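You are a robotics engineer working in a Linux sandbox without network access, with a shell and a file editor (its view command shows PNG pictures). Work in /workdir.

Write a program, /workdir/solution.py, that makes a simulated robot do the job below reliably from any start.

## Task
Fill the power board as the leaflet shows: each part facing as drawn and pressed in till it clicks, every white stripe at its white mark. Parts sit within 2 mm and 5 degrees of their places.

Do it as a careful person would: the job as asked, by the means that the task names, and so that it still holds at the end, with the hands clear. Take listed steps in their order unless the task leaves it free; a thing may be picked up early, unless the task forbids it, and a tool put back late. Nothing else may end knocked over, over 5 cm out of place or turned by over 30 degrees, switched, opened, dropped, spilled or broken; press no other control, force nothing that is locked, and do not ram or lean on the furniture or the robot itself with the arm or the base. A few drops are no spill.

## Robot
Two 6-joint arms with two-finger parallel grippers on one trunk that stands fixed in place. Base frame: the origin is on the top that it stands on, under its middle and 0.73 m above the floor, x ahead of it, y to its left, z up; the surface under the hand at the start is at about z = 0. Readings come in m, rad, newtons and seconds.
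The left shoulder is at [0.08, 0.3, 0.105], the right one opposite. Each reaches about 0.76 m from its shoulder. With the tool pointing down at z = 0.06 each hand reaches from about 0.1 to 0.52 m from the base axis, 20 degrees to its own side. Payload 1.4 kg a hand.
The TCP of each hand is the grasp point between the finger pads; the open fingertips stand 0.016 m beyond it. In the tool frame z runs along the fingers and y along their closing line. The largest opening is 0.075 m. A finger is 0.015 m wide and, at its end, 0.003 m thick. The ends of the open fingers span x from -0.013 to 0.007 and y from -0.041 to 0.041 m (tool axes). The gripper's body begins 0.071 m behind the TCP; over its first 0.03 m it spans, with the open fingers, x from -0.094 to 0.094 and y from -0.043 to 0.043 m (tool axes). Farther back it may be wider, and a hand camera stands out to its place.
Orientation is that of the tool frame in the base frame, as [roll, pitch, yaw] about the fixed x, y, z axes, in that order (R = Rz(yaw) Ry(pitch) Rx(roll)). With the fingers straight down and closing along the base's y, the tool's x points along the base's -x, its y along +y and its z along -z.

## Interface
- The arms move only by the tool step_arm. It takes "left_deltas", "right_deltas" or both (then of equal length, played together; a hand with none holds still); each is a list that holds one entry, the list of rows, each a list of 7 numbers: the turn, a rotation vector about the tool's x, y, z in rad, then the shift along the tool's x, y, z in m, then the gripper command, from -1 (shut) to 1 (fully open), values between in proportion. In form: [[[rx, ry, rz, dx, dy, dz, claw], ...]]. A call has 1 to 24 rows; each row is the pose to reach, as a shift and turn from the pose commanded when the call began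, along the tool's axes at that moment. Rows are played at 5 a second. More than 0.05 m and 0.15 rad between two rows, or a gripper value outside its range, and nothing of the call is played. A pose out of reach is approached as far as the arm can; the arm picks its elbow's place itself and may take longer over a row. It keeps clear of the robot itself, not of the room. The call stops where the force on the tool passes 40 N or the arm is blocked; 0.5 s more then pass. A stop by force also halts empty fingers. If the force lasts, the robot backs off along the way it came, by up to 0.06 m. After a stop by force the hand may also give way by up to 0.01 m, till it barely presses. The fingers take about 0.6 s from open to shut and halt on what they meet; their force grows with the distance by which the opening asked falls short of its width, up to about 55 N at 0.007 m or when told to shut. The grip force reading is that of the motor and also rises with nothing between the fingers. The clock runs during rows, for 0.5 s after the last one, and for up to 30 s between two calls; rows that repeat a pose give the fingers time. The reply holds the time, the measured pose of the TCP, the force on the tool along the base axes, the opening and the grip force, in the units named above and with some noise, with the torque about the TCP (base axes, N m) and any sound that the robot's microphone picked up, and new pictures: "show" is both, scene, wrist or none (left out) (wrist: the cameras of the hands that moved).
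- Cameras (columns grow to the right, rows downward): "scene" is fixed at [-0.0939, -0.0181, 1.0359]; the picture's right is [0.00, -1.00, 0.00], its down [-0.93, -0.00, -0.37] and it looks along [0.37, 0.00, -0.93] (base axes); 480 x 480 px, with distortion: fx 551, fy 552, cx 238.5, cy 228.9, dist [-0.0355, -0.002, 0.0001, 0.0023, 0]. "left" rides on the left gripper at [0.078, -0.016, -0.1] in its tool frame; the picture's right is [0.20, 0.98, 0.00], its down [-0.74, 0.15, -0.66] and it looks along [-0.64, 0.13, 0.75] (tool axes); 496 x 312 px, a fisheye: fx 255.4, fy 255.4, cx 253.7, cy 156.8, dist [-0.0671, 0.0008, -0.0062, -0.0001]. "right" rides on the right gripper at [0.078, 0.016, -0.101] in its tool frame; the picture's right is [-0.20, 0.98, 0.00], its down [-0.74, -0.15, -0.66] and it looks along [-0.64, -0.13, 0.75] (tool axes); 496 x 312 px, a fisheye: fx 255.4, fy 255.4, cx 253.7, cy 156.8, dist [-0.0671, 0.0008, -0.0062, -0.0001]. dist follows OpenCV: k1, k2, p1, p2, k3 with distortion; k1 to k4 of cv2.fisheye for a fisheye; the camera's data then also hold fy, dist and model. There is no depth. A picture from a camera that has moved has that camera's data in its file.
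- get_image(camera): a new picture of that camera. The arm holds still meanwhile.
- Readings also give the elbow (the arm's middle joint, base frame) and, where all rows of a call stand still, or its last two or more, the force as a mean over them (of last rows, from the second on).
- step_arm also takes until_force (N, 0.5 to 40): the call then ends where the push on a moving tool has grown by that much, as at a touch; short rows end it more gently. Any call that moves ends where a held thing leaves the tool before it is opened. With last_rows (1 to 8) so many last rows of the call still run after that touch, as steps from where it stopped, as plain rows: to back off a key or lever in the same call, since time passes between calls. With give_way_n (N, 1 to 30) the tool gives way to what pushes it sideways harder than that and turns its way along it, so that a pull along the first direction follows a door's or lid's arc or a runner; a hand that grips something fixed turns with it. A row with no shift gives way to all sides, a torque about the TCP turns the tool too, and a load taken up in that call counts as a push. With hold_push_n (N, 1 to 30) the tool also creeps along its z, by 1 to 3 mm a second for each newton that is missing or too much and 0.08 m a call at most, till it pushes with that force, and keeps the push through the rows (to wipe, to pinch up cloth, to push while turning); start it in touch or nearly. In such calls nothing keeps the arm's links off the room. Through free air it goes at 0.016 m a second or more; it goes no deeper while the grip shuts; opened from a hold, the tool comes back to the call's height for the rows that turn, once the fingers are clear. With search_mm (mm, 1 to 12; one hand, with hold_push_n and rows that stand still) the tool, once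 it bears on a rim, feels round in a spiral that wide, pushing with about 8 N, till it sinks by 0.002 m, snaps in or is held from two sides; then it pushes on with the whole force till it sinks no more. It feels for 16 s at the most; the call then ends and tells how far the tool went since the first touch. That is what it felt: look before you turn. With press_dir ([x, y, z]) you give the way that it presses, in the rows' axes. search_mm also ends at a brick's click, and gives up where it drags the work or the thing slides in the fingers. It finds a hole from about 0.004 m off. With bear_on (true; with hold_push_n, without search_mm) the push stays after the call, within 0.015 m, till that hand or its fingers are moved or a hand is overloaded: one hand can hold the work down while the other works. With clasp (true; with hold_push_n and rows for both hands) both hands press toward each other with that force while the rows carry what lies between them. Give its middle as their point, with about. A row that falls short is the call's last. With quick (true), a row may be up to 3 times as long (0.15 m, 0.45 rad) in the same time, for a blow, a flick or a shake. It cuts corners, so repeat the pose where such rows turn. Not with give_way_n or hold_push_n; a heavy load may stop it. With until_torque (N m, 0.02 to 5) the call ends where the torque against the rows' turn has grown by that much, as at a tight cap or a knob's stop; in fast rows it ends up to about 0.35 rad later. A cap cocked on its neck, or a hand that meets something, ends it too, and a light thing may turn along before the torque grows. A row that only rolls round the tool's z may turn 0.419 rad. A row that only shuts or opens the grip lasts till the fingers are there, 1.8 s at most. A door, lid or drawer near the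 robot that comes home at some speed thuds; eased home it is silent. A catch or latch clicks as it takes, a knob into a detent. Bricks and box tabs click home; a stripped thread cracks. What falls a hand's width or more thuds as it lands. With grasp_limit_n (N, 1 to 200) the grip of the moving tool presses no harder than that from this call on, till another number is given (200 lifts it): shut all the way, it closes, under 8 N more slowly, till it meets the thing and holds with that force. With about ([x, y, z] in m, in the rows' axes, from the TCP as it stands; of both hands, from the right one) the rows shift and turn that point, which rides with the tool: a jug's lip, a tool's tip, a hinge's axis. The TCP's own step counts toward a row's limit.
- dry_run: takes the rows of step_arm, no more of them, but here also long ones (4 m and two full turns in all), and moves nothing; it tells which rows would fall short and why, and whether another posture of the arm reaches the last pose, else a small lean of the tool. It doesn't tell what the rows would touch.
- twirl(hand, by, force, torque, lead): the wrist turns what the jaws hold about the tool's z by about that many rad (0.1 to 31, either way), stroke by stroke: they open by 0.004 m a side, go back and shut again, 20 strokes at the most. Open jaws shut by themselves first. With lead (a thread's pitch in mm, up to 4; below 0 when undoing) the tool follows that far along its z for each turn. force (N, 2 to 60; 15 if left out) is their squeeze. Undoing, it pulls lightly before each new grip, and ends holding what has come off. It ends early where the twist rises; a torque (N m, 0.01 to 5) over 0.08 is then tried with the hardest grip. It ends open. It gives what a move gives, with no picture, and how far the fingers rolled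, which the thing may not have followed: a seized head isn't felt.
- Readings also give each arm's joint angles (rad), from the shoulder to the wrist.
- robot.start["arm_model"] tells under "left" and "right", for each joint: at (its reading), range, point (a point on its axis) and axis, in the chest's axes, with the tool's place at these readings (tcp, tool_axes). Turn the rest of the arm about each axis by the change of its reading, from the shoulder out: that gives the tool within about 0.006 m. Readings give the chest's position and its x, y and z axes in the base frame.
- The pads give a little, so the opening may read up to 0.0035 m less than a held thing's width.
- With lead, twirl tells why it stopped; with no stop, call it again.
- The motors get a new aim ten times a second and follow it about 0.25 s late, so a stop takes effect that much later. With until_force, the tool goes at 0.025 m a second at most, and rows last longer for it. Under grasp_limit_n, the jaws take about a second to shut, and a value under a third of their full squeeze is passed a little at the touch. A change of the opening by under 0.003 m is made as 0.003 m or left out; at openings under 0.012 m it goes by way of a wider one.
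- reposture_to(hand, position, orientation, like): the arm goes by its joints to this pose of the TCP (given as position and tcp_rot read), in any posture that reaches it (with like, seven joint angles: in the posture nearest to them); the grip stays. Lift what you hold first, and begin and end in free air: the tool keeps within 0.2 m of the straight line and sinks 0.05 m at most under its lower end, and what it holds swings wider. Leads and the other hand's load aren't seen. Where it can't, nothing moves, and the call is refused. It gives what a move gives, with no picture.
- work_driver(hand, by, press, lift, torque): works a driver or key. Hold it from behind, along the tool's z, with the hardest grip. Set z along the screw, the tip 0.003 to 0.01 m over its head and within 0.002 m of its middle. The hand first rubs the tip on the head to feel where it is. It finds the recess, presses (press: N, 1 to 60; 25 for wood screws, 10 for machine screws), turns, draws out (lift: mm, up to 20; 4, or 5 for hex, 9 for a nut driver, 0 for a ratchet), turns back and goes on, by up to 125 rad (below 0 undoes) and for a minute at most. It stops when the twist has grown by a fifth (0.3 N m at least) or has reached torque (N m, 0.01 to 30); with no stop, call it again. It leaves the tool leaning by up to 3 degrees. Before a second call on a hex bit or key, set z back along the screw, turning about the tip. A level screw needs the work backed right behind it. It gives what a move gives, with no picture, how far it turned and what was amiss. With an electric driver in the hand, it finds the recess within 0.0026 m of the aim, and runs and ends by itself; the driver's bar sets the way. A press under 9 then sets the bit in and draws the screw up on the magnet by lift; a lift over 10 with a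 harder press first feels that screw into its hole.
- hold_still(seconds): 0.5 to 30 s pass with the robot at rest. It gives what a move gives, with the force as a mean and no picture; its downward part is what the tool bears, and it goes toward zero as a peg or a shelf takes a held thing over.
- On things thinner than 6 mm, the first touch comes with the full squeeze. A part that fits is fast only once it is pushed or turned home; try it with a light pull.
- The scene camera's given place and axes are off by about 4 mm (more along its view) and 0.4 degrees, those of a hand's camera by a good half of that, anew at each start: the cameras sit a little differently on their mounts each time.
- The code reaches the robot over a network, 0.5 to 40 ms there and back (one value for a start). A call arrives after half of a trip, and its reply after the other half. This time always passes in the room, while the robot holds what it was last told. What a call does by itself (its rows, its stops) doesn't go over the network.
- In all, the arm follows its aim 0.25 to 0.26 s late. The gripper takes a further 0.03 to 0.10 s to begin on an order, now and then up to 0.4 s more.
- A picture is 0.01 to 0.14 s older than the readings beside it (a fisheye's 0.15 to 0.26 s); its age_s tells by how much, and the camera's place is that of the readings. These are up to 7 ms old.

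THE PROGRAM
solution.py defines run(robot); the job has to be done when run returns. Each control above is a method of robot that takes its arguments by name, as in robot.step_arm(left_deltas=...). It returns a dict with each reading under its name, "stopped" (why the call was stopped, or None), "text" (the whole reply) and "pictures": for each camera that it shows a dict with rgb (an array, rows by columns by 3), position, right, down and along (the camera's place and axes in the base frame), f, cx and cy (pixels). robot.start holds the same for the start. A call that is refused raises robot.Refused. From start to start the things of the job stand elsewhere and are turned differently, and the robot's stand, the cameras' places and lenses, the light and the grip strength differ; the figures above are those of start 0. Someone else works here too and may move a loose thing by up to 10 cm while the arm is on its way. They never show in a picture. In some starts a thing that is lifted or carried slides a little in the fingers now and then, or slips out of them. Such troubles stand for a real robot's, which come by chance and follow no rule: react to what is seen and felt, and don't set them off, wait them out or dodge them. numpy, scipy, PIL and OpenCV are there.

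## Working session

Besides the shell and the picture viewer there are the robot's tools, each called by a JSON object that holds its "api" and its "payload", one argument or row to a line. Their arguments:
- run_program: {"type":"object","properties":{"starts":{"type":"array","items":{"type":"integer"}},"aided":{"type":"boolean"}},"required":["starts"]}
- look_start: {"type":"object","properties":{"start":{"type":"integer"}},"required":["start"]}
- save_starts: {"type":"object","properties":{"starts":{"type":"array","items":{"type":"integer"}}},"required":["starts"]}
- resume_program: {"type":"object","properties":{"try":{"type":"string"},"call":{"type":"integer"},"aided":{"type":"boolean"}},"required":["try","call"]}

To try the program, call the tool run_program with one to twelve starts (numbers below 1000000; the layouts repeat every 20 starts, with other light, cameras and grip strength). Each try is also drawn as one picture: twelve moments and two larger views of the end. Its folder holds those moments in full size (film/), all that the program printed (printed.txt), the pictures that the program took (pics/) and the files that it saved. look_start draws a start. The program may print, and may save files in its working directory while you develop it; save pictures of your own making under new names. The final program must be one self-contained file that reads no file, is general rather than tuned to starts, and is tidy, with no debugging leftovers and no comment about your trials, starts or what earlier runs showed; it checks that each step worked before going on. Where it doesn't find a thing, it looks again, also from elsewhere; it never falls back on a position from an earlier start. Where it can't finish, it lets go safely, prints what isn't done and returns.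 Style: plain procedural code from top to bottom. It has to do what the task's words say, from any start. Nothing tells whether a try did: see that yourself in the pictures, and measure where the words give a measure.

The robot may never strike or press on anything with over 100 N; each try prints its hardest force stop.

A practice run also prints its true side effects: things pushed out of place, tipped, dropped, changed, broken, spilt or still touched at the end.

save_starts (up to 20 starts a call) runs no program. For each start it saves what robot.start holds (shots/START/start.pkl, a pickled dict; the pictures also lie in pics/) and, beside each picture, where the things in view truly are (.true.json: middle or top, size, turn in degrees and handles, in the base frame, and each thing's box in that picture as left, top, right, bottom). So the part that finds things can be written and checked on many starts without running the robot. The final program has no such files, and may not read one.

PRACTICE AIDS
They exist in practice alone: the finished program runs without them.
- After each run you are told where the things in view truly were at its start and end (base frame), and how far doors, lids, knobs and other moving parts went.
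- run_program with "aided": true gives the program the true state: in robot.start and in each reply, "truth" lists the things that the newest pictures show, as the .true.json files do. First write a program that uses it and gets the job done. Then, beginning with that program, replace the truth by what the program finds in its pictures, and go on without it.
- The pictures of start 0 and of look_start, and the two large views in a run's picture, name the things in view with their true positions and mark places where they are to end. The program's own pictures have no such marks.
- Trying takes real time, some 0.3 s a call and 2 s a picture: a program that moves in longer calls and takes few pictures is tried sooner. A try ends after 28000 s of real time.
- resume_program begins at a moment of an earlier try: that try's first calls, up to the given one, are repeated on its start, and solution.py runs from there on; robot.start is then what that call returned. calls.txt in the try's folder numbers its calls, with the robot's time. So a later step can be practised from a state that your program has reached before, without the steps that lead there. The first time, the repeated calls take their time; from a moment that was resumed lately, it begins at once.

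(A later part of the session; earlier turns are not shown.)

```bash
cd /workdir; cat src/30_motion.py src/40_things.py
```

```text
# ---------------------------------------------------------------- motion

# How far an aim must lead a moving joint (mrad): friction, friction per N m of load, offset, offset per N m; and the doubt of each.
LEADS = np.array([[5, 0, 0, 0], [5.5, 2.2, 0, 0], [5, 2.1, 0, -0.8], [11, 4, 0, 0], [12, 8, 0, 0], [12, 0, 0, 0]]) * MM
LEAD_DOUBTS = np.array([[2, 0, 1, 0], [3, 0.6, 2, 0.6], [3, 0.6, 2, 0.8], [3, 6, 2, 6], [4, 8, 2, 8], [4, 0, 2, 0]]) * MM
STIFFNESS = np.array([80, 80, 80, 10, 10, 10])
WIDEST = 0.075


def note(reply):
    now.reading, now.clicks = reply, now.clicks + ("snap" in reply["text"])
    return reply


def check_loads():
    """Raises InterruptedError where a held thing has left the fingers."""
    for hand, thing in now.held.items():
        if thing and width_of(hand) < 0.5 * now.gripped[hand]:
            now.held[hand] = None
            lose(thing)
            raise InterruptedError(f"the {thing.kind} has slipped out of the fingers")


def play(aims, opening=None, **options):
    """Commands the hands through rows of joint angles; aims and opening are keyed by hand. Returns why it stopped."""
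    now.opening.update(opening or {})
    count, first = max(len(rows) for rows in aims.values()), 0
    aims = {hand: np.array([rows[min(i, len(rows) - 1)] for i in range(count)]) for hand, rows in aims.items()}
    while first < count:
        deltas, last = {}, min(first + 24, count)
        for hand, rows in aims.items():
            origin, claw = tool_pose(hand, now.aim[hand]), float(np.clip(2 * now.opening[hand] / WIDEST - 1, -1, 1))
            deltas[hand] = [gap(origin, G).tolist() + [claw] for G in tool_pose(hand, rows[first:last])]
            last = min([last] + [first + i for i, row in enumerate(deltas[hand]) if np.linalg.norm(row[:3]) > 2.5])
        try:
            reply = note(now.robot.step_arm(**{hand + "_deltas": [rows[:last - first]] for hand, rows in deltas.items()}, **options))
        except now.robot.Refused as refusal:
            return str(refusal)
        trouble = reply["stopped"] or ("out of reach" if "out of reach" in reply["text"] else None)
        for hand in HANDS:
            if reply["stopped"] or (trouble and hand in aims):
                now.aim[hand], now.sure[hand] = read_joints(hand), False
            elif hand in aims:
                now.aim[hand] = aims[hand][last - 1]
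        check_loads()
        if trouble:
            return trouble
        first = last
    return None


def spaced(hand, path, shift_step, turn_step):
    """Rows along a path of joint angles, no farther apart than the steps."""
    fine = np.concatenate([np.linspace(a, b, 12, endpoint=False) for a, b in zip(path, path[1:])] + [path[-1:]])
    G = tool_pose(hand, fine)
    D = inverse(G[:-1]) @ G[1:]
    turned = np.arccos(np.clip((np.trace(D[:, :3, :3], axis1=1, axis2=2) - 1) / 2, -1, 1))
    steps = np.maximum.reduce([np.linalg.norm(D[:, :3, 3], axis=1) / shift_step, turned / turn_step,
                               abs(np.diff(fine, axis=0)).max(1) / (1.2 * turn_step)])
    along = np.r_[0, np.cumsum(steps + 1e-9)]
    pace = np.r_[0.5, np.ones(max(int(along[-1] - 0.3), 0)), 0.6, 0.2]
    wanted = np.cumsum(pace) / pace.sum() * along[-1]
    return np.stack([np.interp(wanted, along, fine[:, j]) for j in range(6)], -1)


def lead_terms(hand, q, way):
    torques = np.r_[0, weight_torques(hand, q), 0]
    return np.stack([way, way * abs(torques), np.ones(6), torques], -1)


def leads(hand, q, way):
    """How far the aims must lie beyond the joints to move them this way, as learnt from the latest moves."""
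    terms = lead_terms(hand, q, way)
    expected = (terms * LEADS).sum(1)
    for j in range(6):
        moves = [move for move in now.moves[hand][-80:] if move.telling[j]]
        if moves:
            F, places = np.array([terms[j]] + [move.terms[j] for move in moves]), np.array([q] + [move.q for move in moves])
            near = np.exp(-((places[:, None] - places) ** 2).sum(-1) / 0.4 ** 2)
            K = F * LEAD_DOUBTS[j] ** 2 @ F.T + 0.0025 ** 2 * (near * (1 + np.outer(F[:, 0], F[:, 0])) + 1.5 * np.eye(len(F)))
            expected[j] += K[0, 1:] @ np.linalg.solve(K[1:, 1:], [move.strain[j] for move in moves] - F[1:] @ LEADS[j])
    return expected


def follow(hand, path, shift_step, turn_step, rest, free=True, **options):
    """Makes the true joint angles follow the path, leading each joint by its friction. Returns why it stopped."""
    start, read = true_joints(hand), read_joints(hand)
    rows = spaced(hand, np.array([start, *path]), shift_step, turn_step)
    steps = np.diff(np.r_[[start], rows], axis=0)
    errors = np.linspace(joint_errors(hand, read), joint_errors(hand, rows[-1]), len(rows) + 1)[1:]
    lead = np.where(steps > 0, *[leads(hand, rows[-1], way * np.ones(6)) + way * BACKLASH for way in (1, -1)])
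    aims = np.where(abs(rows - start).max(0) > 0.001, rows - errors + lead, now.aim[hand])
    aims = list(np.clip(aims, LIMITS[:, 0] + 0.003, LIMITS[:, 1] - 0.003))
    now.strained[hand] = not free
    trouble = play({hand: aims + aims[-1:] * rest}, **options)
    if free and now.sure[hand] and not trouble:
        q, way = read_joints(hand), np.sign(steps[-1])
        telling = ((q - read) * way > 0.006) & (steps[-3:].sum(0) * way > 0.006)
        now.moves[hand].append(Record(q=q, terms=lead_terms(hand, q, way), strain=now.aim[hand] - q, telling=telling))
    return trouble


def travel(hand, goal, rest=3):
    """Moves the arm briskly through free air to these true joint angles. Tells whether it got there."""
    for attempt in range(3):
        if not now.sure[hand]:
            set_aim(hand)
        path = find_way(hand, goal, all_blocks())
        if path is not None and not follow(hand, path, 0.07 / (1 + attempt), 0.28 / (1 + attempt), rest, quick=True):
            return True
    return False


def line(A, B, count=5):
    """Poses along the straight way from A to B."""
    v = gap(A, B)
    return np.array([A @ nudge(v * k / count) for k in range(1, count + 1)])


def glide(hand, G, step=0.012, rest=3, **options):
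    """Moves the tool straight to the true pose G."""
    path = joints_for(hand, line(true_tool(hand), G))
    path = path[np.isfinite(path).all(1)]
    return follow(hand, path, step, 0.07, rest, **options) if len(path) else "out of reach"


def miss_of(hand, G, weights=(0.02, 0.02, 0.03, 1, 1, 1)):
    """How far the tool is from the pose G; a turn counts by what it does a little way off."""
    return np.linalg.norm(gap(true_tool(hand), G) * weights)


def settle(hand, G, tolerance=0.001, weights=(0.02, 0.02, 0.03, 1, 1, 1), tries=5):
    """Works off what friction has left between the tool and the pose G. Joints move in small jerks, so it stirs as few as will do."""
    for _ in range(tries):
        q, here = true_joints(hand), true_tool(hand)
        miss, J = gap(here, G) * weights, jacobian(hand, q, here) * np.array(weights)[:, None]
        choices = []
        for moving in np.stack(grid(*[(0, 1)] * 6), -1):
            step = np.linalg.solve((J * moving).T @ (J * moving) + 0.02 ** 2 * np.eye(6), (J * moving).T @ miss)
            if (abs(step) >= 0.003 * moving).all() and within_limits(q + step, 0.015):
                choices.append((((miss - J @ step) ** 2).sum() + ((J * moving * 0.0025) ** 2).sum() + ((0.03 * step) ** 2).sum(), step))
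        step = min(choices, key=lambda choice: choice[0])[1] if choices else np.zeros(6)
        if np.linalg.norm(miss) < tolerance or not step.any() or follow(hand, [q + step], 0.02, 0.1, 0):
            break
    return miss_of(hand, G, weights) < 2 * tolerance


def push(hand, point, force, twist=0):
    """Bears down on what the tool touches at the point with this force, by straining each joint as much as that takes. The twist turns it about the upright."""
    q, J = read_joints(hand), jacobian(hand, true_joints(hand), shift(point))
    strain = -force * J[5] / STIFFNESS
    way = np.clip(strain / 0.01, -1, 1) * [1, 1, 1, 0, 0, 0]
    aim = np.clip(q + strain + leads(hand, q, way) + np.linalg.lstsq(J, twist * np.eye(6)[2], 0.005)[0], LIMITS[:, 0] + 0.003, LIMITS[:, 1] - 0.003)
    count = max(3, int(abs(aim - now.aim[hand]).sum() / 0.1) + 1)
    now.strained[hand] = True
    return play({hand: [*np.linspace(now.aim[hand], aim, count + 1)[1:], aim]})


def grip(hand, opening):
    """Opens or shuts the fingers and gives the width that they come to."""
    play({hand: [now.aim[hand]] * 3}, {hand: opening})
    return width_of(hand)


def set_aim(hand):
    """Gives the arm an absolute aim where it stands, so that what it is commanded is known again."""
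    q = np.clip(read_joints(hand), LIMITS[:, 0] + 0.02, LIMITS[:, 1] - 0.02)
    G = inverse(now.base[hand]) @ tool_pose(hand, q)
    try:
        note(now.robot.reposture_to(hand=hand, position=G[:3, 3].tolist(), orientation=Rotation.from_matrix(G[:3, :3]).as_euler("xyz").tolist()))
        now.aim[hand], now.sure[hand] = q, True
    except now.robot.Refused:
        pass


def robot_balls(view):
    """The balls of both arms, those of the picture's own hand placed by its camera."""
    sets = [arm_balls(hand, true_joints(hand)) for hand in HANDS if hand != view.hand]
    return np.concatenate(sets + [move_balls(tool_in(view, hand), hand_balls(hand, width_of(hand))) for hand in HANDS])


def tool_in(view, hand):
    return view.camera @ inverse(camera_mount(hand)) if hand == view.hand else true_tool(hand)


def pose_in(view, thing):
    return tool_in(view, thing.hand) @ thing.pose if thing.hand else pose_of(thing)


def blocks_in(view, but=None):
    return [b for thing in now.things if thing is not but for b in thing_blocks(thing, pose_in(view, thing))]


def make_view(name, picture):
    view = Record(hand=name, lens=now.lens[name], marks=0, rgb=picture["rgb"].astype(np.float32))
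    view.grey = view.rgb[..., :2].mean(-1)
    if name == "scene":
        view.camera = given_place(picture) if now.scene is None else board_pose() @ now.scene
    else:
        view.q, view.camera = taut_joints(name), true_tool(name) @ camera_mount(name)
    view.free = np.float32(depth_image(view, robot_balls(view), blocks_in(view)) > 5)
    if name != "scene":
        place_view(view)
    view.balls = robot_balls(view)
    prepare(view)
    return view


def look(name):
    return make_view(name, now.robot.get_image(camera=name)["pictures"][name])


def begin(robot):
    now.robot, now.reading, now.sights, now.scene, now.clicks = robot, robot.start, [], None, 0
    now.opening, now.sure, now.held = dict.fromkeys(HANDS, WIDEST), dict.fromkeys(HANDS, False), dict.fromkeys(HANDS)
    now.moves, now.strained, now.gripped, now.clear = {hand: [] for hand in HANDS}, dict.fromkeys(HANDS, False), {}, {}
    now.chance, now.things, now.lost, now.phantoms, now.unseen = np.random.default_rng(0), [], [], [], []
    now.first_errors, now.first_spread = usual_errors()
    now.spread = now.first_spread
    set_errors(now.first_errors)
    pictures = robot.start["pictures"]
    now.lens = {name: {key: picture[key] for key in ("f", "fy", "cx", "cy", "dist", "model")} for name, picture in pictures.items()}
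    now.aim = {hand: read_joints(hand) for hand in HANDS}
    now.mount = {hand: inverse(read_tool(hand)) @ given_place(pictures[hand]) for hand in HANDS}
    for hand in HANDS:
        own = Record(lens=now.lens[hand], rgb=pictures[hand]["rgb"], camera=now.mount[hand])
        now.clear[hand] = cv2.erode(np.float32(depth_image(own, hand_balls(hand, WIDEST), []) > 5), np.ones((25, 25)), borderValue=0)


# ---------------------------------------------------------------- what is known of the things on the bench

# The parts in the leaflet's order, with the place (mm, board frame) of the middle of each one's underside.
PLACES = [("fuse", (-34, -12, 3.5)), ("fuse", (-61, -12, 3.5)), ("relay", (-53, 87, 0)), ("relay", (-53, 44, 0)),
          ("terminal block", (-55, -78, 0)), ("choke", (-2, 8, 0)), ("transformer", (-4, 75, 0)), ("control card", (-8, -66, 3.5)),
          ("rectifier", (49, -72, 0)), ("capacitor", (49, 83, 0)), ("capacitor", (49, 38, 0)), ("capacitor", (49, -7, 0))]
SOCKETS = [((x - dx, -12 - dy, 0), (x + dx, -12 + dy, top)) for x in (-34, -61) for dx, dy, top in ((7, 18, 13), (3, 22, 10.5))] \
    + [((-13, -97.5, 0), (-3, -34.5, 11))]


def place_pose(place):
    return board_pose() @ shift(np.array(PLACES[place][1]) * MM)


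def new_thing(kind, P):
    return Record(kind=kind, model=model_of(kind), pose=inverse(board_pose()) @ P, hand=None, place=None, failures=[], setbacks=0, fumbles=0,
                  clearness=None, odds=np.zeros(len(flips_of(kind))))


def pose_of(thing):
    """A thing's pose in the base frame. thing.pose is given in the frame of the hand that holds it, else of the board."""
    return (true_tool(thing.hand) if thing.hand else board_pose()) @ thing.pose


def middle_of(thing):
    return carry(pose_of(thing), thing.model.middle)


def load_balls(hand):
    thing = now.held[hand]
    if thing is None:
        return []
    half = (thing.model.high - thing.model.low) / 2
    radius = min(half.min() + 0.002, 0.012)
    spots = np.stack(grid(*[np.linspace(-1, 1, int(h / radius + 0.8)) * max(h - 0.7 * radius, 0) for h in half]), -1)
    return move_balls(thing.pose, np.c_[thing.model.middle + spots, np.full(len(spots), radius)])


def thing_blocks(thing, P):
    """Boxes round a thing at the pose P."""
    main = [points for _, points in SHAPES[thing.kind] if np.ptp(points, axis=0).min() > 1.5 or np.ptp(points, axis=0).max() > 30]
    return [block(P, points.min(0), points.max(0)) for points in (main if len(main) <= 3 else [np.concatenate(main)])]


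def all_blocks(but=None):
    blocks = fixed_blocks() + [block(board_pose(), *corners) for corners in SOCKETS] + now.unseen
    return blocks + [b for thing in now.things if thing is not but and not thing.hand for b in thing_blocks(thing, pose_of(thing))]


def spread_about(model, P, angles, shifts):
    """The covariance along a part's axes of doubts that are given along the base's axes, about the part's middle."""
    A = carry_nudge(shift(-carry(P, model.middle)) @ P)
    return A @ np.diag(np.r_[np.broadcast_to(angles, 3), np.broadcast_to(shifts, 3)] ** 2) @ A.T


def joint_likeness(views, model, poses, stride=1):
    """The mean likeness over the pictures that have the part in sight."""
    scores, shares = np.array([likeness(view, model, poses, stride) for view in views]).swapaxes(0, 1)
    return scores.sum(0) / np.maximum(shares.mean(1).sum(), 0.8)
```

```bash
cd /workdir; cat src/45_looking.py src/47_finding.py
```

```text
# ---------------------------------------------------------------- keeping track of things by sight

@cache
def flips_of(kind):
    """The turns, end for end and about the upright axis, that leave a part's outline much as it is."""
    if kind == "fuse" or kind not in GRIPS:
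        return np.eye(4)[None]
    count, middle = {"capacitor": 36, "choke": 1}.get(kind, 2), np.array(GRIPS[kind][-1][2]) * MM
    over, spin = grid((0, np.pi), np.arange(count) * 2 * np.pi / count)
    return shift(middle) @ pose(turns(0, over) @ turns(2, spin)) @ shift(-middle)


def best_flip(views, thing, P):
    """Adds what the pictures tell to the odds of each flip of the thing. Gives the likeliest flip, and the pose that goes with it."""
    flips, model = flips_of(thing.kind), thing.model
    poses = P @ flips
    if 1 < len(flips) <= 4:
        poses = [best_near(views, model, M, spread_about(model, M, 0.03, 0.0015), 3, 60) for M in poses]
    odds = 0.7 * thing.odds + [sum(marking_score(view, model, M) + pin_score(view, model, M) for view in views) for M in poses]
    k = (odds + 0.5 * (np.arange(len(odds)) == 0) * (len(odds) <= 4)).argmax()
    order = np.einsum("aij,bij->ab", (flips[k] @ flips)[:, :3, :3], flips[:, :3, :3]).argmax(1)
    thing.odds = np.maximum(odds[order] - odds[k], -7)
    return flips[k], poses[k]


def refit(views, thing, spread, flip=False):
    """The likeness and the pose of a thing near where it is expected, or farther off if it shows much better there.
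    With flip, it may prove to lie the other way round."""
    for view in views:
        view.depth = depth_image(view, view.balls, blocks_in(view, thing))
    expected = pose_in(views[0], thing)
    near, far = best_near(views, thing.model, expected, 1.5 * spread, pull=0.012), best_near(views, thing.model, expected, 9 * spread, 6)
    P, spread = (far, 9 * spread) if np.diff(joint_likeness(views, thing.model, np.array([near, far])))[0] > 0.25 else (near, spread)
    if flip and len(thing.odds) > 1:
        F, P = best_flip(views, thing, P)
        thing.pose, expected, spread = thing.pose @ F, expected @ F, carry_nudge(F) @ spread @ carry_nudge(F).T
    P = fit_edges(views, thing.model, expected, spread, P)
    return joint_likeness(views, thing.model, P[None])[0], P


def between_pads(thing):
    """The pose of a held thing, set square and central between the pads."""
    across = thing.pose[1, :3]
    axis = abs(across).argmax()
    round_about = {"capacitor": 2, "fuse": 1}.get(thing.kind, axis)
    closing = np.eye(3)[axis] * np.sign(across[axis]) if axis == round_about else unit(across * (np.arange(3) != round_about))
    middle = np.array(next((grip for grip in GRIPS[thing.kind] if grip[0] == axis), GRIPS[thing.kind][0])[2]) * MM
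    P = shift(PAD) @ pose(turn(np.cross(thing.pose[:3, :3] @ closing, Y))) @ shift(-PAD) @ thing.pose
    return shift(-carry(P, middle)[1] * Y) @ P


def hold_look(hand, doubt=1, watched=False):
    """Looks how the held thing sits in the fingers, also with the other hand's camera if that watches it. Gives the hand's own picture."""
    thing, views = now.held[hand], [look(name) for name in (hand, OTHER[hand])[:1 + watched]]
    view, views = views[0], views[:1] + [second for second in views[1:] if second.marks >= 4]
    if doubt >= 1:
        thing.pose = between_pads(thing)
    spread = spread_about(thing.model, thing.pose, (0.02, 0.07 * doubt, 0.02), (0.0025 * doubt, 0.0007, 0.0025 * doubt))
    spread[2, 2] += 0.08 ** 2 * (thing.kind == "capacitor")
    (view.score, P), view.paired = refit(views, thing, spread, doubt >= 1), len(views) > 1
    noise = doubt < 1 and not view.paired and not differs(thing, pose_in(view, thing), P, 0.0015, 0.06)
    thing.pose = thing.pose @ nudge(gap(pose_in(view, thing), P) * (0.25 if noise else 1))
    return view


def lose(thing):
    """Notes that a thing is no longer where it was thought to be."""
    now.lost.append(middle_of(thing))
    now.things = [other for other in now.things if other is not thing]


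def check_things(view, wanted):
    """Fits the wanted thing and its loose neighbours anew. One that shows badly or has moved much has to be examined again."""
    for thing in [t for t in now.things if t.place is None and t.kind in GRIPS and np.linalg.norm(middle_of(t) - middle_of(wanted)) < 0.09]:
        view.depth = depth_image(view, view.balls, blocks_in(view, thing))
        before = pose_of(thing)
        if likeness(view, thing.model, before[None])[1][0] > (0.15 if thing is wanted else 0.6):
            score, P = refit([view], thing, spread_about(thing.model, before, (0.03, 0.03, 0.08), (0.004, 0.004, 0.001)), thing is wanted)
            if score < 0.45 * (thing.clearness or 0.6) or differs(thing, before, P, 0.009, 4):
                thing.clearness = None
            else:
                thing.pose = inverse(board_pose()) @ P


# ---------------------------------------------------------------- surveying the bench

def bench_spots(wide, step=0.025):
    """Points all over the part of the bench on which things can lie."""
    spots = np.stack(grid(np.arange(0.07, 0.58, step), now.errors[1] + np.arange(-wide, wide + 0.01, step), [0.015]), -1)
    return spots[block_distances(np.c_[spots + 0.03 * Z, np.zeros(len(spots))], fixed_blocks()) > 0]


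def view_quality(hand, cameras, spots):
    """How well the hand's camera would show each spot from each pose, were nothing but its own gripper in the way."""
    seen = carry(inverse(cameras), spots)
    ranges = np.linalg.norm(seen, axis=-1)
    clear = sample(now.clear[hand], project(now.lens[hand], seen), cv2.INTER_NEAREST)
    return clear * np.minimum(0.24 / ranges, 1) ** 2 * np.clip((cameras[:, 2:3, 3] - spots[:, 2]) / ranges * 1.5 - 0.3, 0, 1)


def outlooks(hand, targets, lines, other):
    """Tool poses at which one of the lines in the camera's frame ends at its target, and the arm is clear of all things and of the other arm's balls."""
    count, chance, mount = len(targets), now.chance, camera_mount(hand)
    R = turns(2, np.arctan2(targets[:, 1] - shoulder(hand)[1], targets[:, 0] - shoulder(hand)[0]) + chance.uniform(-0.5, 0.5, count)) \
        @ turns(0, chance.uniform(-0.8, 0.8, count)) @ turns(1, chance.uniform(-1, 0.8, count)) @ np.diag([-1, 1, -1]) @ turns(2, chance.uniform(-1.9, 1.9, count))
    G = pose(R, targets - (R @ carry(mount, lines)[..., None])[..., 0])
    G = G[within_limits(joints_for(hand, G), 0.1)][:count // 10]
    return G[clearance(hand, joints_for(hand, G), all_blocks(), other) > 0.024] if len(G) else G


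def vantage(hand, spots, needs, earlier=(), near=0.2):
    """A tool pose from which the camera sees most of what is needed, unlike the earlier postures, and how much that is."""
    lines = unit([0, -0.3, 1]) * now.chance.uniform(near, 1.6 * near, (4000, 1))
    G = outlooks(hand, spots[now.chance.choice(len(spots), len(lines), p=needs / needs.sum())], lines, body_balls(OTHER[hand], parked(OTHER[hand])))
    if len(G) == 0:
        return None, 0
    worth = view_quality(hand, G @ camera_mount(hand), spots) @ needs
    for before in earlier:
        worth *= 1 - 0.8 * np.exp(-((joints_for(hand, G) - before) ** 2).sum(1) / 1.2 ** 2)
    return G[worth.argmax()], worth.max()


def unhidden(eyes, points, balls, blocks):
    """For each eye and point, whether none of the balls and blocks stands between the two."""
    probes = points[:, None] + unit(eyes[:, None] - points)[:, :, None] * np.arange(0.003, 0.12, 0.009)[:, None]
    probes = np.concatenate([probes, np.full(probes.shape[:-1] + (1,), 0.001)], -1)
    return np.array([(ball_distance(some, balls) > 0) & (block_distances(some, blocks).min(1) > 0) for some in probes])


def watch(hand, thing):
    """Brings the free hand's camera to where it sees the board, and the held thing from another side than its holder. Tells whether it is there."""
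    holder, tool, middle = thing.hand, true_tool(thing.hand), middle_of(thing)
    taken = [body_balls(holder, q) for q in (true_joints(holder), joints_for(holder, pose_over(holder, tool, Z))) if np.isfinite(q).all()]
    lines = unit(now.chance.uniform([-0.7, -0.5, 1], [0.7, -0.1, 1], (30000, 3))) * now.chance.uniform(0.16, 0.3, (30000, 1))
    G = outlooks(hand, np.tile(middle, (len(lines), 1)), lines, np.concatenate(taken))[:200]
    if len(G) == 0:
        return False
    cameras, points = G @ camera_mount(hand), carry(pose_of(thing), thing.model.edge[::len(thing.model.edge) // 25])
    eyes, balls = cameras[:, :3, 3] - middle, np.r_[arm_balls(holder, true_joints(holder)), move_balls(tool, hand_balls(holder, width_of(holder)))]
    marks = carry(board_pose(), np.array(MARKS)[::3] * [MM, MM, 0] + 0.002 * Z)
    shown = [(view_quality(hand, cameras, spots) * unhidden(cameras[:, :3, 3], spots, balls, all_blocks())).mean(1) for spots in (points, marks)]
    across = np.linalg.norm(np.cross(unit(eyes), unit((tool @ camera_mount(holder))[:3, 3] - middle)), axis=1)
    worth = shown[0] * np.sqrt(shown[1]) * across ** 3 / np.linalg.norm(eyes, axis=1)
    return any(travel(hand, joints_for(hand, G[k])) for k in np.argsort(-worth)[:3] if worth[k] > 0)


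def find_board():
    """Finds the board roughly in the fixed camera's picture. Tells whether it is there."""
    view = look("scene")
    match, camera = print_search(view, inverse(board_pose()) @ view.camera, 300, np.arange(-3, 4) * 0.04, [0])
    board = view.camera @ inverse(camera)
    now.first_errors[:4] = *board[:2, 3], BOARD_TOP, np.arctan2(board[1, 0], board[0, 0])
    set_errors(now.first_errors)
    now.scene = register(view, camera, np.diag([0.008] * 3 + [0.008] * 3) ** 2)[0] if match > 0.5 else None
    return match > 0.5


def learn_arm(hand):
    """Looks at the board from several sides to learn how the arm and its camera err. Tells whether it has seen the board."""
    marks, earlier, views = carry(board_pose(), np.array(MARKS) * [MM, MM, 0]), [], []
    for _ in range(9):
        G = vantage(hand, marks, np.ones(len(marks)), earlier)[0]
        if G is not None and reach(hand, G):
            earlier.append(true_joints(hand))
            view = look(hand)
            views += [Record(lens=view.lens, grey=view.grey)] * (view.marks >= 18)
        if len(views) == 5:
            find_fingertips(hand, views)
            break
    return len(views) > 1


def sweep(spots, needs, most):
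    """Looks at the spots from one place after another, and gives the pictures one by one."""
    for _ in range(most):
        choices = [(*vantage(hand, spots, needs + 1e-6), hand) for hand in HANDS]
        G, worth, hand = max(choices, key=lambda choice: choice[1])
        if G is None:
            continue
        quality = view_quality(hand, (G @ camera_mount(hand))[None], spots)[0]
        needs *= 1 - 0.4 * quality
        park(OTHER[hand])
        if reach(hand, G):
            view = look(hand)
            view.depth = depth_image(view, view.balls, foot_blocks())
            needs *= 1 - 0.9 * quality * in_sight(view, carry(inverse(view.camera), spots))[1]
            yield view


# ---------------------------------------------------------------- finding the things

# What gives each thing away: its paints, their height over the ground (mm), and how much fine pattern counts. The most striking come first.
CUES = {"pink pad": (["pink"], 12, 0), "grey pad": (["slate"], 12, 0), "relay": (["blue"], 11, 0), "terminal block": (["orange"], 11, 0),
        "control card": (["red"], 10, 0), "choke": (["winding"], 11, 0.5), "capacitor": (["navy"], 22, 0),
        "transformer": (["yellow", "black"], 22, 0), "rectifier": (["metal"], 18, 1), "fuse": (["cream"], 7, 1)}

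# While things are missing, the arms keep this high over the whole bench.
UNSEEN = block(np.eye(4), (50, -700, 0), (600, 700, 55))


def on_ground(spots):
    """The spots, set on the bench or on the pad or board that is there."""
    tops = [(board_pose(), (0.079, 0.121), BOARD_TOP)] + [(pose_of(t), t.model.high[:2], 0.012) for t in now.things if t.kind not in GRIPS]
    return np.c_[spots[:, :2], np.max([top * (abs(carry(inverse(P), spots)[:, :2]) < half).all(1) for P, half, top in tops], 0)]


def sharpness(view, spots):
    """The pixels of the spots, and how well the picture shows each."""
    points = carry(inverse(view.camera), spots)
    pixels, seen = in_sight(view, points)
    return pixels, seen * np.minimum(0.25 / np.linalg.norm(points, axis=1), 1.3) ** 2


def hints(views, kind):
    """The spots at which the pictures agree most on a patch of this thing's paints, the likeliest first."""
    step, (paints, height, pattern), size = 0.004, CUES[kind], model_of(kind).size
    xs, ys = np.arange(0.02, 0.66, step), now.errors[1] + np.arange(-0.46, 0.46, step)
    spots = on_ground(np.stack(grid(xs, ys, [0]), -1)) * [1, 1, kind in GRIPS]
    sums = np.zeros((2, len(spots)))
    for view in views:
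        pixels, weight = sharpness(view, spots + height * MM * Z)
        sums += [weight * sample(np.max([paint_fit(view, paint) for paint in paints], 0) + pattern * view.busy, pixels), weight]
    radii = np.array([0.17, 0.45] if kind in GRIPS else [0.25, 0.9]) * size / step
    near, far = ((total - 0.1) / (weight + 0.1) for total, weight in (ndimage.gaussian_filter(sums.reshape(2, len(xs), -1), (0, r, r)) for r in radii))
    worth = (near - 0.5 * far).ravel() - 9 * (block_distances(np.c_[spots + height * MM * Z, np.zeros(len(spots))], all_blocks()) < -0.001)
    tops = np.flatnonzero((worth == ndimage.maximum_filter(worth.reshape(len(xs), -1), int(0.5 * size / step) + 1).ravel()) & (worth > 0))
    return spots[tops[np.argsort(-worth[tops])]]


def resting_turns(kind):
    """The ways in which a thing can lie."""
    if kind == "fuse" or kind not in GRIPS:
        return np.eye(3)[None]
    if kind == "capacitor":
        return np.concatenate([turns(0, np.pi / 2) @ turns(2, np.arange(8) * np.pi / 4), turns(0, np.array([0, np.pi]))])
    tips = {"transformer": (-139, 139, -92, 92), "choke": (-95, 95)}.get(kind, (-90, 90))
    return np.concatenate([turns(1, np.radians([*tips, 0, 180])), turns(0, np.radians([90, -90]))])


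def resting_poses(kind, spots):
    """A thing's poses for every rest and heading, with its middle over each of the spots."""
    model, rests = model_of(kind), resting_turns(kind)
    r, heading, s = grid(np.arange(len(rests)), np.arange(12 if len(rests) == 1 else 24) * np.pi / 12, np.arange(len(spots)))
    body = model.corners[model.corners[:, 2] >= 0] - model.middle
    R = turns(2, heading) @ rests[r]
    return pose(R, spots[s] - R @ model.middle - (rests[:, 2] @ body.T).min(1)[r, None] * Z)


def usual_rest(kind, P):
    """A little more likeness for poses in which a thing lies on its broad side."""
    return 0.07 * (abs(P[..., 2, 2]) < 0.5 if kind == "capacitor" else abs(P[..., 2, 0]) > 0.55)


def sunken(model, P):
    """By how much more than 3 mm a thing at each of the poses would reach into the bench."""
    return np.maximum(-0.003 - carry(P, model.corners[model.corners[:, 2] >= 0])[..., 2].min(-1), 0)


def locate(views, kind, spot, earlier=()):
    """The likeness and the pose of a thing that lies near the spot, flat or leaning on something."""
    model, found = model_of(kind), []
    step = max(0.12 * model.size, 0.005) if kind in GRIPS else 0.015
    steps = np.arange(-2, 3) * step if kind not in GRIPS or kind == "control card" else np.arange(-1, 2) * step
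    poses = resting_poses(kind, spot + np.stack(grid(steps, steps, [0]), -1))
    scores = np.concatenate([joint_likeness(views, model, some, 4) for some in np.array_split(poses, len(poses) // 1000 + 1)]) + usual_rest(kind, poses)
    starts = list(earlier)
    for _ in range(5):
        starts.append(poses[scores.argmax()])
        scores[np.einsum("nij,ij->n", poses[:, :3, :3], starts[-1][:3, :3]) > 2.7] -= 0.3
    for P in starts:
        P = best_near(views, model, P, spread_about(model, P, (0.003, 0.003, 0.12), (0.6 * step, 0.6 * step, 0.001)), 4, 80)
        found.append((joint_likeness(views, model, P[None])[0] + usual_rest(kind, P), P))
    for _, P in sorted(found, key=lambda pair: -pair[0])[:3 * (kind in GRIPS)]:
        P = best_near(views, model, P, spread_about(model, P, (0.15, 0.15, 0.08), 0.003), 5, 100)
        found.append((joint_likeness(views, model, P[None])[0] + usual_rest(kind, P) - 0.05 - 40 * sunken(model, P), P))
    return max(found, key=lambda pair: pair[0])


def best_views(views, kind, spot):
    """The few pictures that show the most of a thing at the spot."""
    around = spot + CUES[kind][1] * MM * Z + np.stack(grid((-1, 0, 1), (-1, 0, 1), [0]), -1) * 0.25 * model_of(kind).size
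    worth = np.array([sharpness(view, around)[1].mean() for view in views])
    return [views[k] for k in np.argsort(-worth)[:4] if worth[k] >= 0.25 * worth.max()]



def missing(kind):
    return max(sum(name == kind for name, _ in PLACES), 1) - sum(thing.kind == kind for thing in now.things)


def settle_on(thing, views, P):
    """Gives a loose thing the pose P, or that flip of it which its markings speak for. Parts mostly lie front down."""
    poses = P @ flips_of(thing.kind)
    thing.odds = 2.0 * (poses[:, 2, 0] > 0.3) * (thing.kind != "capacitor") - 2000 * sunken(thing.model, poses)
    thing.pose = inverse(board_pose()) @ best_flip(views, thing, P)[1]


def find_things(views):
    """Adds to the known things those that are missing and show in the pictures."""
    for view in views:
        view.depth = depth_image(view, view.balls, fixed_blocks()[1:] + blocks_in(view))
    for kind in filter(missing, CUES):
        found = []
        for rank, spot in enumerate(hints(views, kind)[:missing(kind) + (4 if kind == "fuse" else 1)]):
            seen = best_views(views, kind, spot)
            score, P = locate(seen, kind, spot)
            refuted = sum(name == kind and np.linalg.norm((where - spot)[:2]) < 0.025 for name, where in now.phantoms)
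            found.append((score - 0.06 * max(rank + 1 - missing(kind), 0) - 0.2 * refuted, P, seen))
        for score, P, seen in sorted(found, key=lambda candidate: -candidate[0]):
            thing, taken = new_thing(kind, P), [b for other in now.things if other.kind in GRIPS for b in thing_blocks(other, pose_of(other))]
            if missing(kind) and score > 0.35 and block_distances(np.r_[middle_of(thing), 0.003][None], taken)[0] > 0:
                settle_on(thing, seen, P)
                now.things.append(thing)
                for view in views:
                    view.depth = np.minimum(view.depth, depth_image(view, view.balls[:0], thing_blocks(thing, pose_of(thing))))
        for view in views:
            view.fits.clear()


def search(most, around=(), wide=0.37):
    """Takes that many pictures of the bench, chiefly round the given points, and finds the missing things in them."""
    now.unseen, spots = [UNSEEN], bench_spots(wide)
    needs = sum(np.exp(-((spots - point) ** 2).sum(1) / 0.1 ** 2) for point in around) if len(around) else np.ones(len(spots))
    for hand in HANDS:
        park(hand)
    views = [look("scene"), *sweep(spots, needs, most)]
    now.unseen = []
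    find_things(views)


def examine(thing):
    """Looks at a loose thing from two sides and fits it anew, or notes that it is not there."""
    spot, earlier, views, score = middle_of(thing), [], [], 0
    for hand in [HANDS[int(spot[1] < 0)]] * 4 + [HANDS[int(spot[1] >= 0)]] * 2:
        G = vantage(hand, spot[None], np.ones(1), earlier, 0.14)[0] if len(views) < 2 else None
        if G is not None and reach(hand, G):
            earlier.append(true_joints(hand))
            view = look(hand)
            view.depth = depth_image(view, view.balls, fixed_blocks()[1:] + blocks_in(view, thing))
            views += [view] * int(likeness(view, thing.model, pose_of(thing)[None])[1][0] > 0.6)
    if views:
        score, P = locate(views, thing.kind, on_ground(spot[None])[0], [pose_of(thing)])
    if score > 0.45:
        thing.clearness = score
        settle_on(thing, views, P)
    else:
        now.phantoms.append((thing.kind, spot))
        lose(thing)
```

```bash
cd /workdir; cat src/50_grasps.py
```

```text
# ---------------------------------------------------------------- choosing grasps

# Where a part can be gripped: the closing axis, the part's width along it, and the middle and half size of the faces (mm).
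GRIPS = {
    "fuse": [(0, 10.2, (0, 0, 5), (0, 10, 0)), (1, 38, (0, 0, 5), (3.5, 0, 3.5))],
    "relay": [(0, 16, (0, 0, 11), (0, 14.5, 11)), (1, 29, (0, 0, 11), (8, 0, 11))],
    "terminal block": [(0, 16, (0, 0, 10), (0, 16, 10)), (1, 32, (0, 0, 10), (8, 0, 10))],
    "choke": [(0, 12, (0, 0, 19), (0, 11, 12)), (1, 32, (0, 0, 1.5), (9, 0, 1.5)), (1, 29.2, (0, 0, 18.3), (5, 0, 0))],
    "transformer": [(0, 30, (0, 0, 20.5), (0, 11, 8)), (1, 42, (0, 0, 19), (8, 0, 19))],
    "control card": [(0, 11.6, (-5, 0, 29), (0, 16, 10)), (1, 54, (0, 0, 20), (0, 0, 20)), (2, 40, (0, 0, 20), (0, 26, 0))],
    "rectifier": [(0, 20, (4, 0, 32), (0, 25, 8)), (1, 50, (4, 0, 20), (10, 0, 20))],
    "capacitor": [(1, 35, (0, 0, 25), (0, 0, 24))],
}
PAD = np.array([-3, 0, 8]) * MM
# A fuse is held by its ends and set on its clips, this high over its place; the fingers don't fit any deeper.
THROAT = 0.0049


def depth_in_pad(points):
    """How far inside the outline of a finger's pad points of the tool's frame lie."""
    x, z = points[..., 0], points[..., 2]
    return np.minimum.reduce([0.016 - z, 0.006 - x, 0.87 * (x + 0.011) - 0.45 * (z - 0.016), z + 0.016, x + 0.02])


def hold_of(faces, T):
    """How firmly pads hold the faces with the tool at T (part's frame): the spread of the points that they surely cover."""
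    points = inverse(T)[:, None, :3] @ np.concatenate([faces, np.ones(faces.shape[:-1] + (1,))], -1)[..., None]
    points = points[..., 0][..., [0, 1, 2]]
    weight = np.clip(depth_in_pad(points) / 0.004, 0, 1)
    total = weight.sum(1) + 1e-9
    middle = (weight[..., None] * points).sum(1) / total[:, None]
    spread = np.sqrt((weight * ((points - middle[:, None])[..., [0, 2]] ** 2).sum(-1)).sum(1) / total)
    return spread * np.minimum(np.sort(weight, 1)[:, -2], 1)


def pick_from(options, keep):
    return Record(**{key: value[keep] for key, value in vars(options).items()})


def joined(sets):
    return Record(**{key: np.concatenate([vars(options)[key] for options in sets]) for key in vars(sets[0])})


def gripper_balls(hand, G, openings):
    """The gripper's balls for a stack of tool poses and openings."""
    shut, wide = hand_balls(hand, 0), hand_balls(hand, 1)
    balls = shut + np.asarray(openings)[:, None, None] * (wide - shut)
    return np.concatenate([balls[..., :3] @ np.swapaxes(G[:, :3, :3], 1, 2) + G[:, None, :3, 3], balls[..., 3:]], -1)


@cache
def grasps_of(kind):
    """Tool poses T in the part's frame at which it can be held, with the width, the faces and the firmness of each."""
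    model, sets = model_of(kind), []
    for axis, width, middle, half in GRIPS[kind]:
        middle, half, closing = np.array(middle) * MM, np.array(half) * MM, np.eye(3)[axis]
        counts = np.where(half > 0, 7 if (half > 0).sum() == 2 else 49, 1)
        faces = middle + np.stack(grid(*[np.linspace(-h, h, n) for h, n in zip(half, counts)]), -1)
        spots = middle + np.stack(grid(*[np.linspace(-1, 1, 2 * int(h / 0.0055 + 0.5) + 1) * max(h - 0.002, 0) for h in half]), -1)
        tilt, flip, spot = grid(np.arange(36) * np.pi / 18, (1, -1), np.arange(len(spots)))
        z = turns(axis, tilt) @ -(X if axis == 2 else Z)
        R = frame(z, np.cross(flip[:, None] * closing, z))
        T = pose(R, spots[spot] - R @ (PAD + 0.005 * Z * (kind == "fuse")))
        hold = hold_of(faces, T)
        balls = gripper_balls("left", T, np.full(len(T), width * MM + 0.003))
        keep = (hold > 0.002) & (block_distances(balls, thing_blocks(model, np.eye(4))).min(1) > 0)
        for spin in pose(turns(2, np.arange(12 if kind == "capacitor" else 1) * np.pi / 12)):
            sets.append(Record(T=spin @ T[keep], width=np.full(keep.sum(), width * MM), hold=hold[keep], cost=np.zeros(keep.sum()),
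                               faces=np.broadcast_to(np.float32(carry(spin, faces)), (keep.sum(), 49, 3))))
    return joined(sets)


def likenesses(kind):
    """Poses, in a part's frame, in which it looks and works the same."""
    about = shift([0, 0, 0.005]) @ pose(turns(1, np.arange(36) * np.pi / 18)) @ shift([0, 0, -0.005]) if kind == "fuse" else np.eye(4)[None]
    return np.concatenate([about, about @ pose(turns(2, np.pi))]) if kind in ("fuse", "choke") else about


def posture_cost(q):
    """Grows as the joints near their limits or the elbow straightens."""
    room = np.minimum(q - LIMITS[:, 0], LIMITS[:, 1] - q) - [0, 0, 0.25, 0, 0, 0]
    return (np.clip(1 - room / 0.25, 0, 3) ** 2).sum(-1)


def reachable(hand, G, back, margin=0.05):
    """Which tool poses the arm can take, and also that far back along the tool and that far up."""
    return np.all([within_limits(joints_for(hand, M), margin) for M in (G, G @ shift(-back * Z), shift(back * Z) @ G)], 0)


def arm_has_room(hand, q, blocks, slack=0):
    """Whether the arm itself is clear of the blocks, and the hand of the arm."""
    arm, tool = arm_balls(hand, q), move_balls(tool_pose(hand, q), rough_balls(hand, 0.05))
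    return np.minimum(block_distances(arm[:, 2:], blocks).min(1) - 0.012, self_room(hand, arm, tool) - 0.004) > -0.006 * slack


def weak_cost(hold):
    return np.clip(1 - hold / 0.0045, 0, 1) ** 2 * 8


def shunned(hand, thing, T):
    """A cost for tool poses, in the part's frame, that lie near those which have failed."""
    cost = np.zeros(len(T))
    for failed in (inverse(F) @ T for who, F in thing.failures if who == hand):
        cost += 8 * np.exp((np.trace(failed[:, :3, :3], axis1=1, axis2=2) - 3) / 0.25 - (failed[:, :3, 3] ** 2).sum(1) / 0.02 ** 2)
    return cost


def fittings(hand, thing, place, grasps, slack=0):
    """Those of the grasps with which the hand can press the part into its place, the best first. Slack eases the margins."""
    sets, blocks, target = [], all_blocks(but=thing), place_pose(place)
    if thing.kind == "fuse":
        grasps, target = pick_from(grasps, grasps.width > 0.03), target @ shift(THROAT * Z)
    for same in likenesses(thing.kind):
        G = target @ same @ grasps.T
        options = pick_from(Record(**vars(grasps) | {"G": G, "same": np.broadcast_to(same, G.shape)}), G[:, 2, 2] < -np.cos(0.56 + 0.12 * slack))
        sets.append(pick_from(options, reachable(hand, options.G, 0.03 - 0.015 * slack, 0.06 - 0.04 * slack)))
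    options = joined(sets)
    if len(options.G) == 0:
        return options
    q = joints_for(hand, options.G)
    room = block_distances(gripper_balls(hand, options.G, options.width + 0.005), blocks).min(1)
    under = carry(inverse(options.T), np.array([[0, 0, thing.model.high[2] / 2]]))[:, 0] - PAD
    lever = np.linalg.norm((options.G[:, :2, :3] @ under[..., None])[..., 0], axis=1)
    options.cost = options.cost + (np.arccos(-options.G[:, 2, 2].clip(-1, 1)) / 0.35) ** 2 + posture_cost(q) + weak_cost(options.hold) \
        + (lever / 0.005) ** 2 + 4 * np.clip(1 - room / 0.004, 0, 2) ** 2 + shunned(hand, thing, options.T)
    options = pick_from(options, (room > (-0.003 if thing.kind == "fuse" else 0.0005) - 0.003 * slack) & arm_has_room(hand, q, blocks, slack))
    return pick_from(options, np.argsort(options.cost))


def pickings(hand, thing, P):
    """The grasps with which the hand can take up the part from the pose P, the best first."""
    grasps, blocks = grasps_of(thing.kind), all_blocks(but=thing)
    G = P @ grasps.T
    grasps = pick_from(grasps, (G[:, 2, 2] < -np.cos(0.85)) & (abs(G[:, 2, 1]) < (0.14 if thing.kind == "capacitor" else 0.5)))
    k, lean = grid(np.arange(len(grasps.T)), np.radians([0, -6, 6, -12, 12, -18, 18]))
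    options = pick_from(grasps, k)
    options.lean, options.G = lean, P @ options.T @ shift(PAD) @ pose(turns(0, lean)) @ shift(-PAD)
    options = pick_from(options, reachable(hand, options.G, 0.03))
    if len(options.G) == 0:
        return options
    options.opening = np.minimum(options.width + 0.014, WIDEST)
    for _ in range(2):
        room = block_distances(gripper_balls(hand, options.G, options.opening)[:, :2 * len(FINGER_BALLS)], blocks).min(1)
        back = shift(-np.clip(0.0015 - room, 0, 0.01)[:, None] * Z)
        options.G, options.T = options.G @ back, options.T @ back
    options.hold = hold_of(options.faces, options.T @ shift(-abs(np.sin(options.lean) * options.width / 2)[:, None] * Z))
    options = pick_from(options, options.hold > 0.0012)
    if len(options.G) == 0:
        return options
    q = joints_for(hand, options.G)
    sweep = [gripper_balls(hand, options.G @ shift(-back * Z), opening) for back, opening in ((0, options.width), (0, options.opening), (0.012, options.opening), (0.025, options.opening))]
    room = block_distances(np.concatenate(sweep, 1), blocks).min(1)
    crowding = np.clip(1 - block_distances(body_balls(hand, q, 0.05)[:, 8:], foot_blocks()).min(1) / 0.035, 0, 1)
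    lever = np.linalg.norm((carry(options.G, PAD[None])[:, 0] - carry(P, thing.model.middle))[:, :2], axis=1)
    options.cost = (np.arccos(-options.G[:, 2, 2].clip(-1, 1)) / 0.6) ** 2 + (options.lean * options.width / 0.004) ** 2 + posture_cost(q) \
        + weak_cost(options.hold) + (lever / 0.015) ** 2 + 12 * crowding ** 2 + shunned(hand, thing, options.T)
    options.approach = inverse(P) @ options.G
    options = pick_from(options, (room > 0.0005) & within_limits(q) & arm_has_room(hand, q, blocks))
    return pick_from(options, np.argsort(options.cost))


def varied(options, count):
    """The best of the options that differ from one another."""
    left, kept = np.arange(len(options.T)), []
    while len(left) and len(kept) < count:
        kept.append(left[0])
        D = inverse(options.T[left[0]]) @ options.T[left] @ shift(PAD)
        left = left[(np.trace(D[:, :3, :3], axis1=1, axis2=2) < 2.93) | (np.linalg.norm(D[:, :3, 3] - PAD, axis=1) > 0.003)]
    return pick_from(options, np.array(kept, int))


def room_between(giver, gives, takes):
    """The room between the two grippers while one takes the part from the other, for each pair of grasps."""
    a = [gripper_balls(giver, gives.T @ shift(-back * Z), gives.width + wider) for back, wider in ((0, 0), (0, 0.008))]
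    b = [gripper_balls(OTHER[giver], takes.T @ shift(-back * Z), takes.width + wider) for back, wider in ((0, 0.012), (0, 0))]
    return np.array([np.minimum(ball_distance(a[0][i], b[0]), ball_distance(a[1][i], b[1])) for i in range(len(gives.T))])


def meeting(giver, thing, give, take, blocks):
    """The cost and the part's pose for handing it over with these two tool poses; None where the arms cannot meet."""
    taker, count = OTHER[giver], 12000
    R = Rotation.random(count, random_state=now.chance).as_matrix()
    R = R[((R @ give[:3, 2])[:, 2] < 0.1) & ((R @ take[:3, 2])[:, 2] < 0.1)]
    P = pose(R, now.chance.uniform([0.17, -0.15, 0.11], [0.4, 0.15, 0.24], (len(R), 3)) - R @ thing.model.middle)
    cost = 15 * P[:, 2, 3] + 5 * abs(P[:, 0, 3] - 0.22)
    for hand, T in ((giver, give), (taker, take), (giver, give @ shift(-0.04 * Z)), (taker, take @ shift(-0.04 * Z))):
        q = joints_for(hand, P @ T)
        keep = within_limits(q, 0.1)
        P, cost = P[keep], (cost + posture_cost(q) / 2 + 0.2 * abs(q[:, 4] - np.pi / 2))[keep]
    for k in np.argsort(cost)[:40]:
        qa, qb = (joints_for(hand, P[k] @ T @ shift(np.array([0, -0.04])[:, None] * Z)) for hand, T in ((giver, give), (taker, take)))
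        if min(clearance(giver, qa, blocks, arm_balls(taker, qb[0])).min(), clearance(taker, qb, blocks, arm_balls(giver, qa[0])).min()) > 0.018:
            return cost[k], P[k]
    return None


def pair_costs(room, slack=0):
    return np.where(room > 0.002 - 0.003 * slack, 6 * np.clip(1 - room / 0.008, 0, 2) ** 2, np.inf)


def best_pair(giver, thing, gives, takes, slack=0):
    """The cheapest way of handing the part over from one of the first grasps to one of the second; None where there is none."""
    gives, takes = varied(gives, 30), varied(takes, 50 if len(gives.T) > 1 else 200)
    if len(gives.T) == 0 or len(takes.T) == 0:
        return None
    cost = gives.cost[:, None] + takes.cost + pair_costs(room_between(giver, gives, takes), slack)
    for _ in range(6):
        i, j = np.unravel_index(cost.argmin(), cost.shape)
        if np.isinf(cost[i, j]):
            break
        met = meeting(giver, thing, gives.T[i], takes.T[j], all_blocks(but=thing))
        if met:
            return Record(cost=cost[i, j] + met[0], grasp=pick_from(gives, i), take=pick_from(takes, j), P=met[1])
        cost[np.ix_(*[np.einsum("nij,ij->n", o.T[:, :3, :3], o.T[k, :3, :3]) > 2.8 for o, k in ((gives, i), (takes, j))])] = np.inf
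    return None


def stopovers(hand, thing, takes):
    """Grasps from which the hand can give the part back to one of the other hand's grasps, the best first."""
    grasps, takes = grasps_of(thing.kind), varied(takes, 8)
    firm = np.flatnonzero(grasps.hold > 0.7 * np.median(grasps.hold))
    options = pick_from(grasps, now.chance.permutation(firm)[:300 if len(takes.T) else 0])
    if len(options.T):
        options.cost = weak_cost(options.hold) + shunned(hand, thing, options.T) \
            + (takes.cost[:, None] + pair_costs(room_between(OTHER[hand], takes, options))).min(0)
    return pick_from(options, np.argsort(options.cost))


def way_on(hand, thing, place, grasps, slack=0):
    """The cheapest way to the place from one of this hand's grasps: straight, by the other hand, or there and back. None where there is none."""
    if len(grasps.T) == 0:
        return None
    direct = fittings(hand, thing, place, grasps, slack)
    ways = [Record(cost=direct.cost[0], grasp=pick_from(direct, 0), take=None)] if len(direct.T) else []
    for fitter, toll, enough in ((OTHER[hand], 3, 8 + 8 * slack), (hand, 8, 16 + 8 * slack)):
        if all(way.cost > enough for way in ways):
            takes = fittings(fitter, thing, place, grasps_of(thing.kind))
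            way = best_pair(hand, thing, grasps, stopovers(OTHER[hand], thing, takes) if fitter == hand else takes, slack)
            ways += [Record(**vars(way) | {"cost": way.cost + toll})] if way else []
    return min(ways, key=lambda way: way.cost, default=None)


def drag_ways(thing):
    """The shifts along the bench that a part has room for, first those after which it is easiest to take up."""
    P, blocks, ways = pose_of(thing), all_blocks(but=thing)[1:], []
    axis = P[:3, {"fuse": 1, "capacitor": 2}.get(thing.kind, 0)]
    rolls = thing.kind in ("fuse", "capacitor") and abs(axis[2]) < 0.5
    headings = np.arctan2(axis[1], axis[0]) + (np.add(*grid((0, np.pi), (-0.25, 0, 0.25))) if rolls else np.arange(12) * np.pi / 6)
    for heading, length in zip(*grid(headings, (0.03, 0.06))):
        way = length * turn(heading * Z)[:, 0]
        points = carry(shift(np.linspace(0, 1, 7)[:, None] * way) @ P, thing.model.edge[::3])
        room = block_distances(np.insert(points, 3, 0, -1), blocks).min(1)
        if room.min() > min(room[0], 0) - 0.002:
            ease = sum(np.exp(-pickings(hand, thing, shift(way) @ P).cost / 4).sum() for hand in HANDS)
            ways.append((np.log(1 + ease) - 15 * length + now.chance.normal(0, 0.3), way))
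    return [way for _, way in sorted(ways, key=lambda pair: -pair[0])]


def best_drag(thing):
    """The hand, its pose with the shut fingertips on top of the part, and the shift that draws it into the open; None where there is none."""
    above, blocks, count = middle_of(thing) + 0.1 * Z, all_blocks(but=thing), 600
    top = above - Z * paints_along(thing.model, shift(-above) @ pose_of(thing), unit(np.stack(grid((-3, 0, 3), (-3, 0, 3), [-100]), -1)))[1].min()
    R = turns(0, now.chance.uniform(-0.7, 0.7, count)) @ turns(1, now.chance.uniform(-0.7, 0.7, count)) @ np.diag([-1, 1, -1]) @ turns(2, now.chance.uniform(0, 7, count))
    tips = move_balls(pose(R), FINGER_BALLS[:3] * [1, 0, 1, 1])
    G = pose(R, top - tips[:, :, :3].mean(1) * [1, 1, 0] - (tips[..., 2] - tips[..., 3]).min(1)[:, None] * Z)
    for way in drag_ways(thing):
        for hand in sorted(HANDS, key=lambda hand: -SIDE[hand] * top[1]):
            cost = (np.arccos(-G[:, 2, 2]) / 0.3) ** 2
            for stage in (shift(0.02 * Z) @ G, G, shift(way / 2) @ G, shift(way) @ G):
                q, room = joints_for(hand, stage), block_distances(gripper_balls(hand, stage, np.zeros(count)), blocks).min(1)
                free = within_limits(q) & arm_has_room(hand, q, blocks) & (room > 0.001)
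                cost = np.where(free, cost + posture_cost(q) / 3 + np.clip(1 - room / 0.01, 0, 1) * 3, np.inf)
            if np.isfinite(cost.min()):
                return hand, G[cost.argmin()], way
    return None
```

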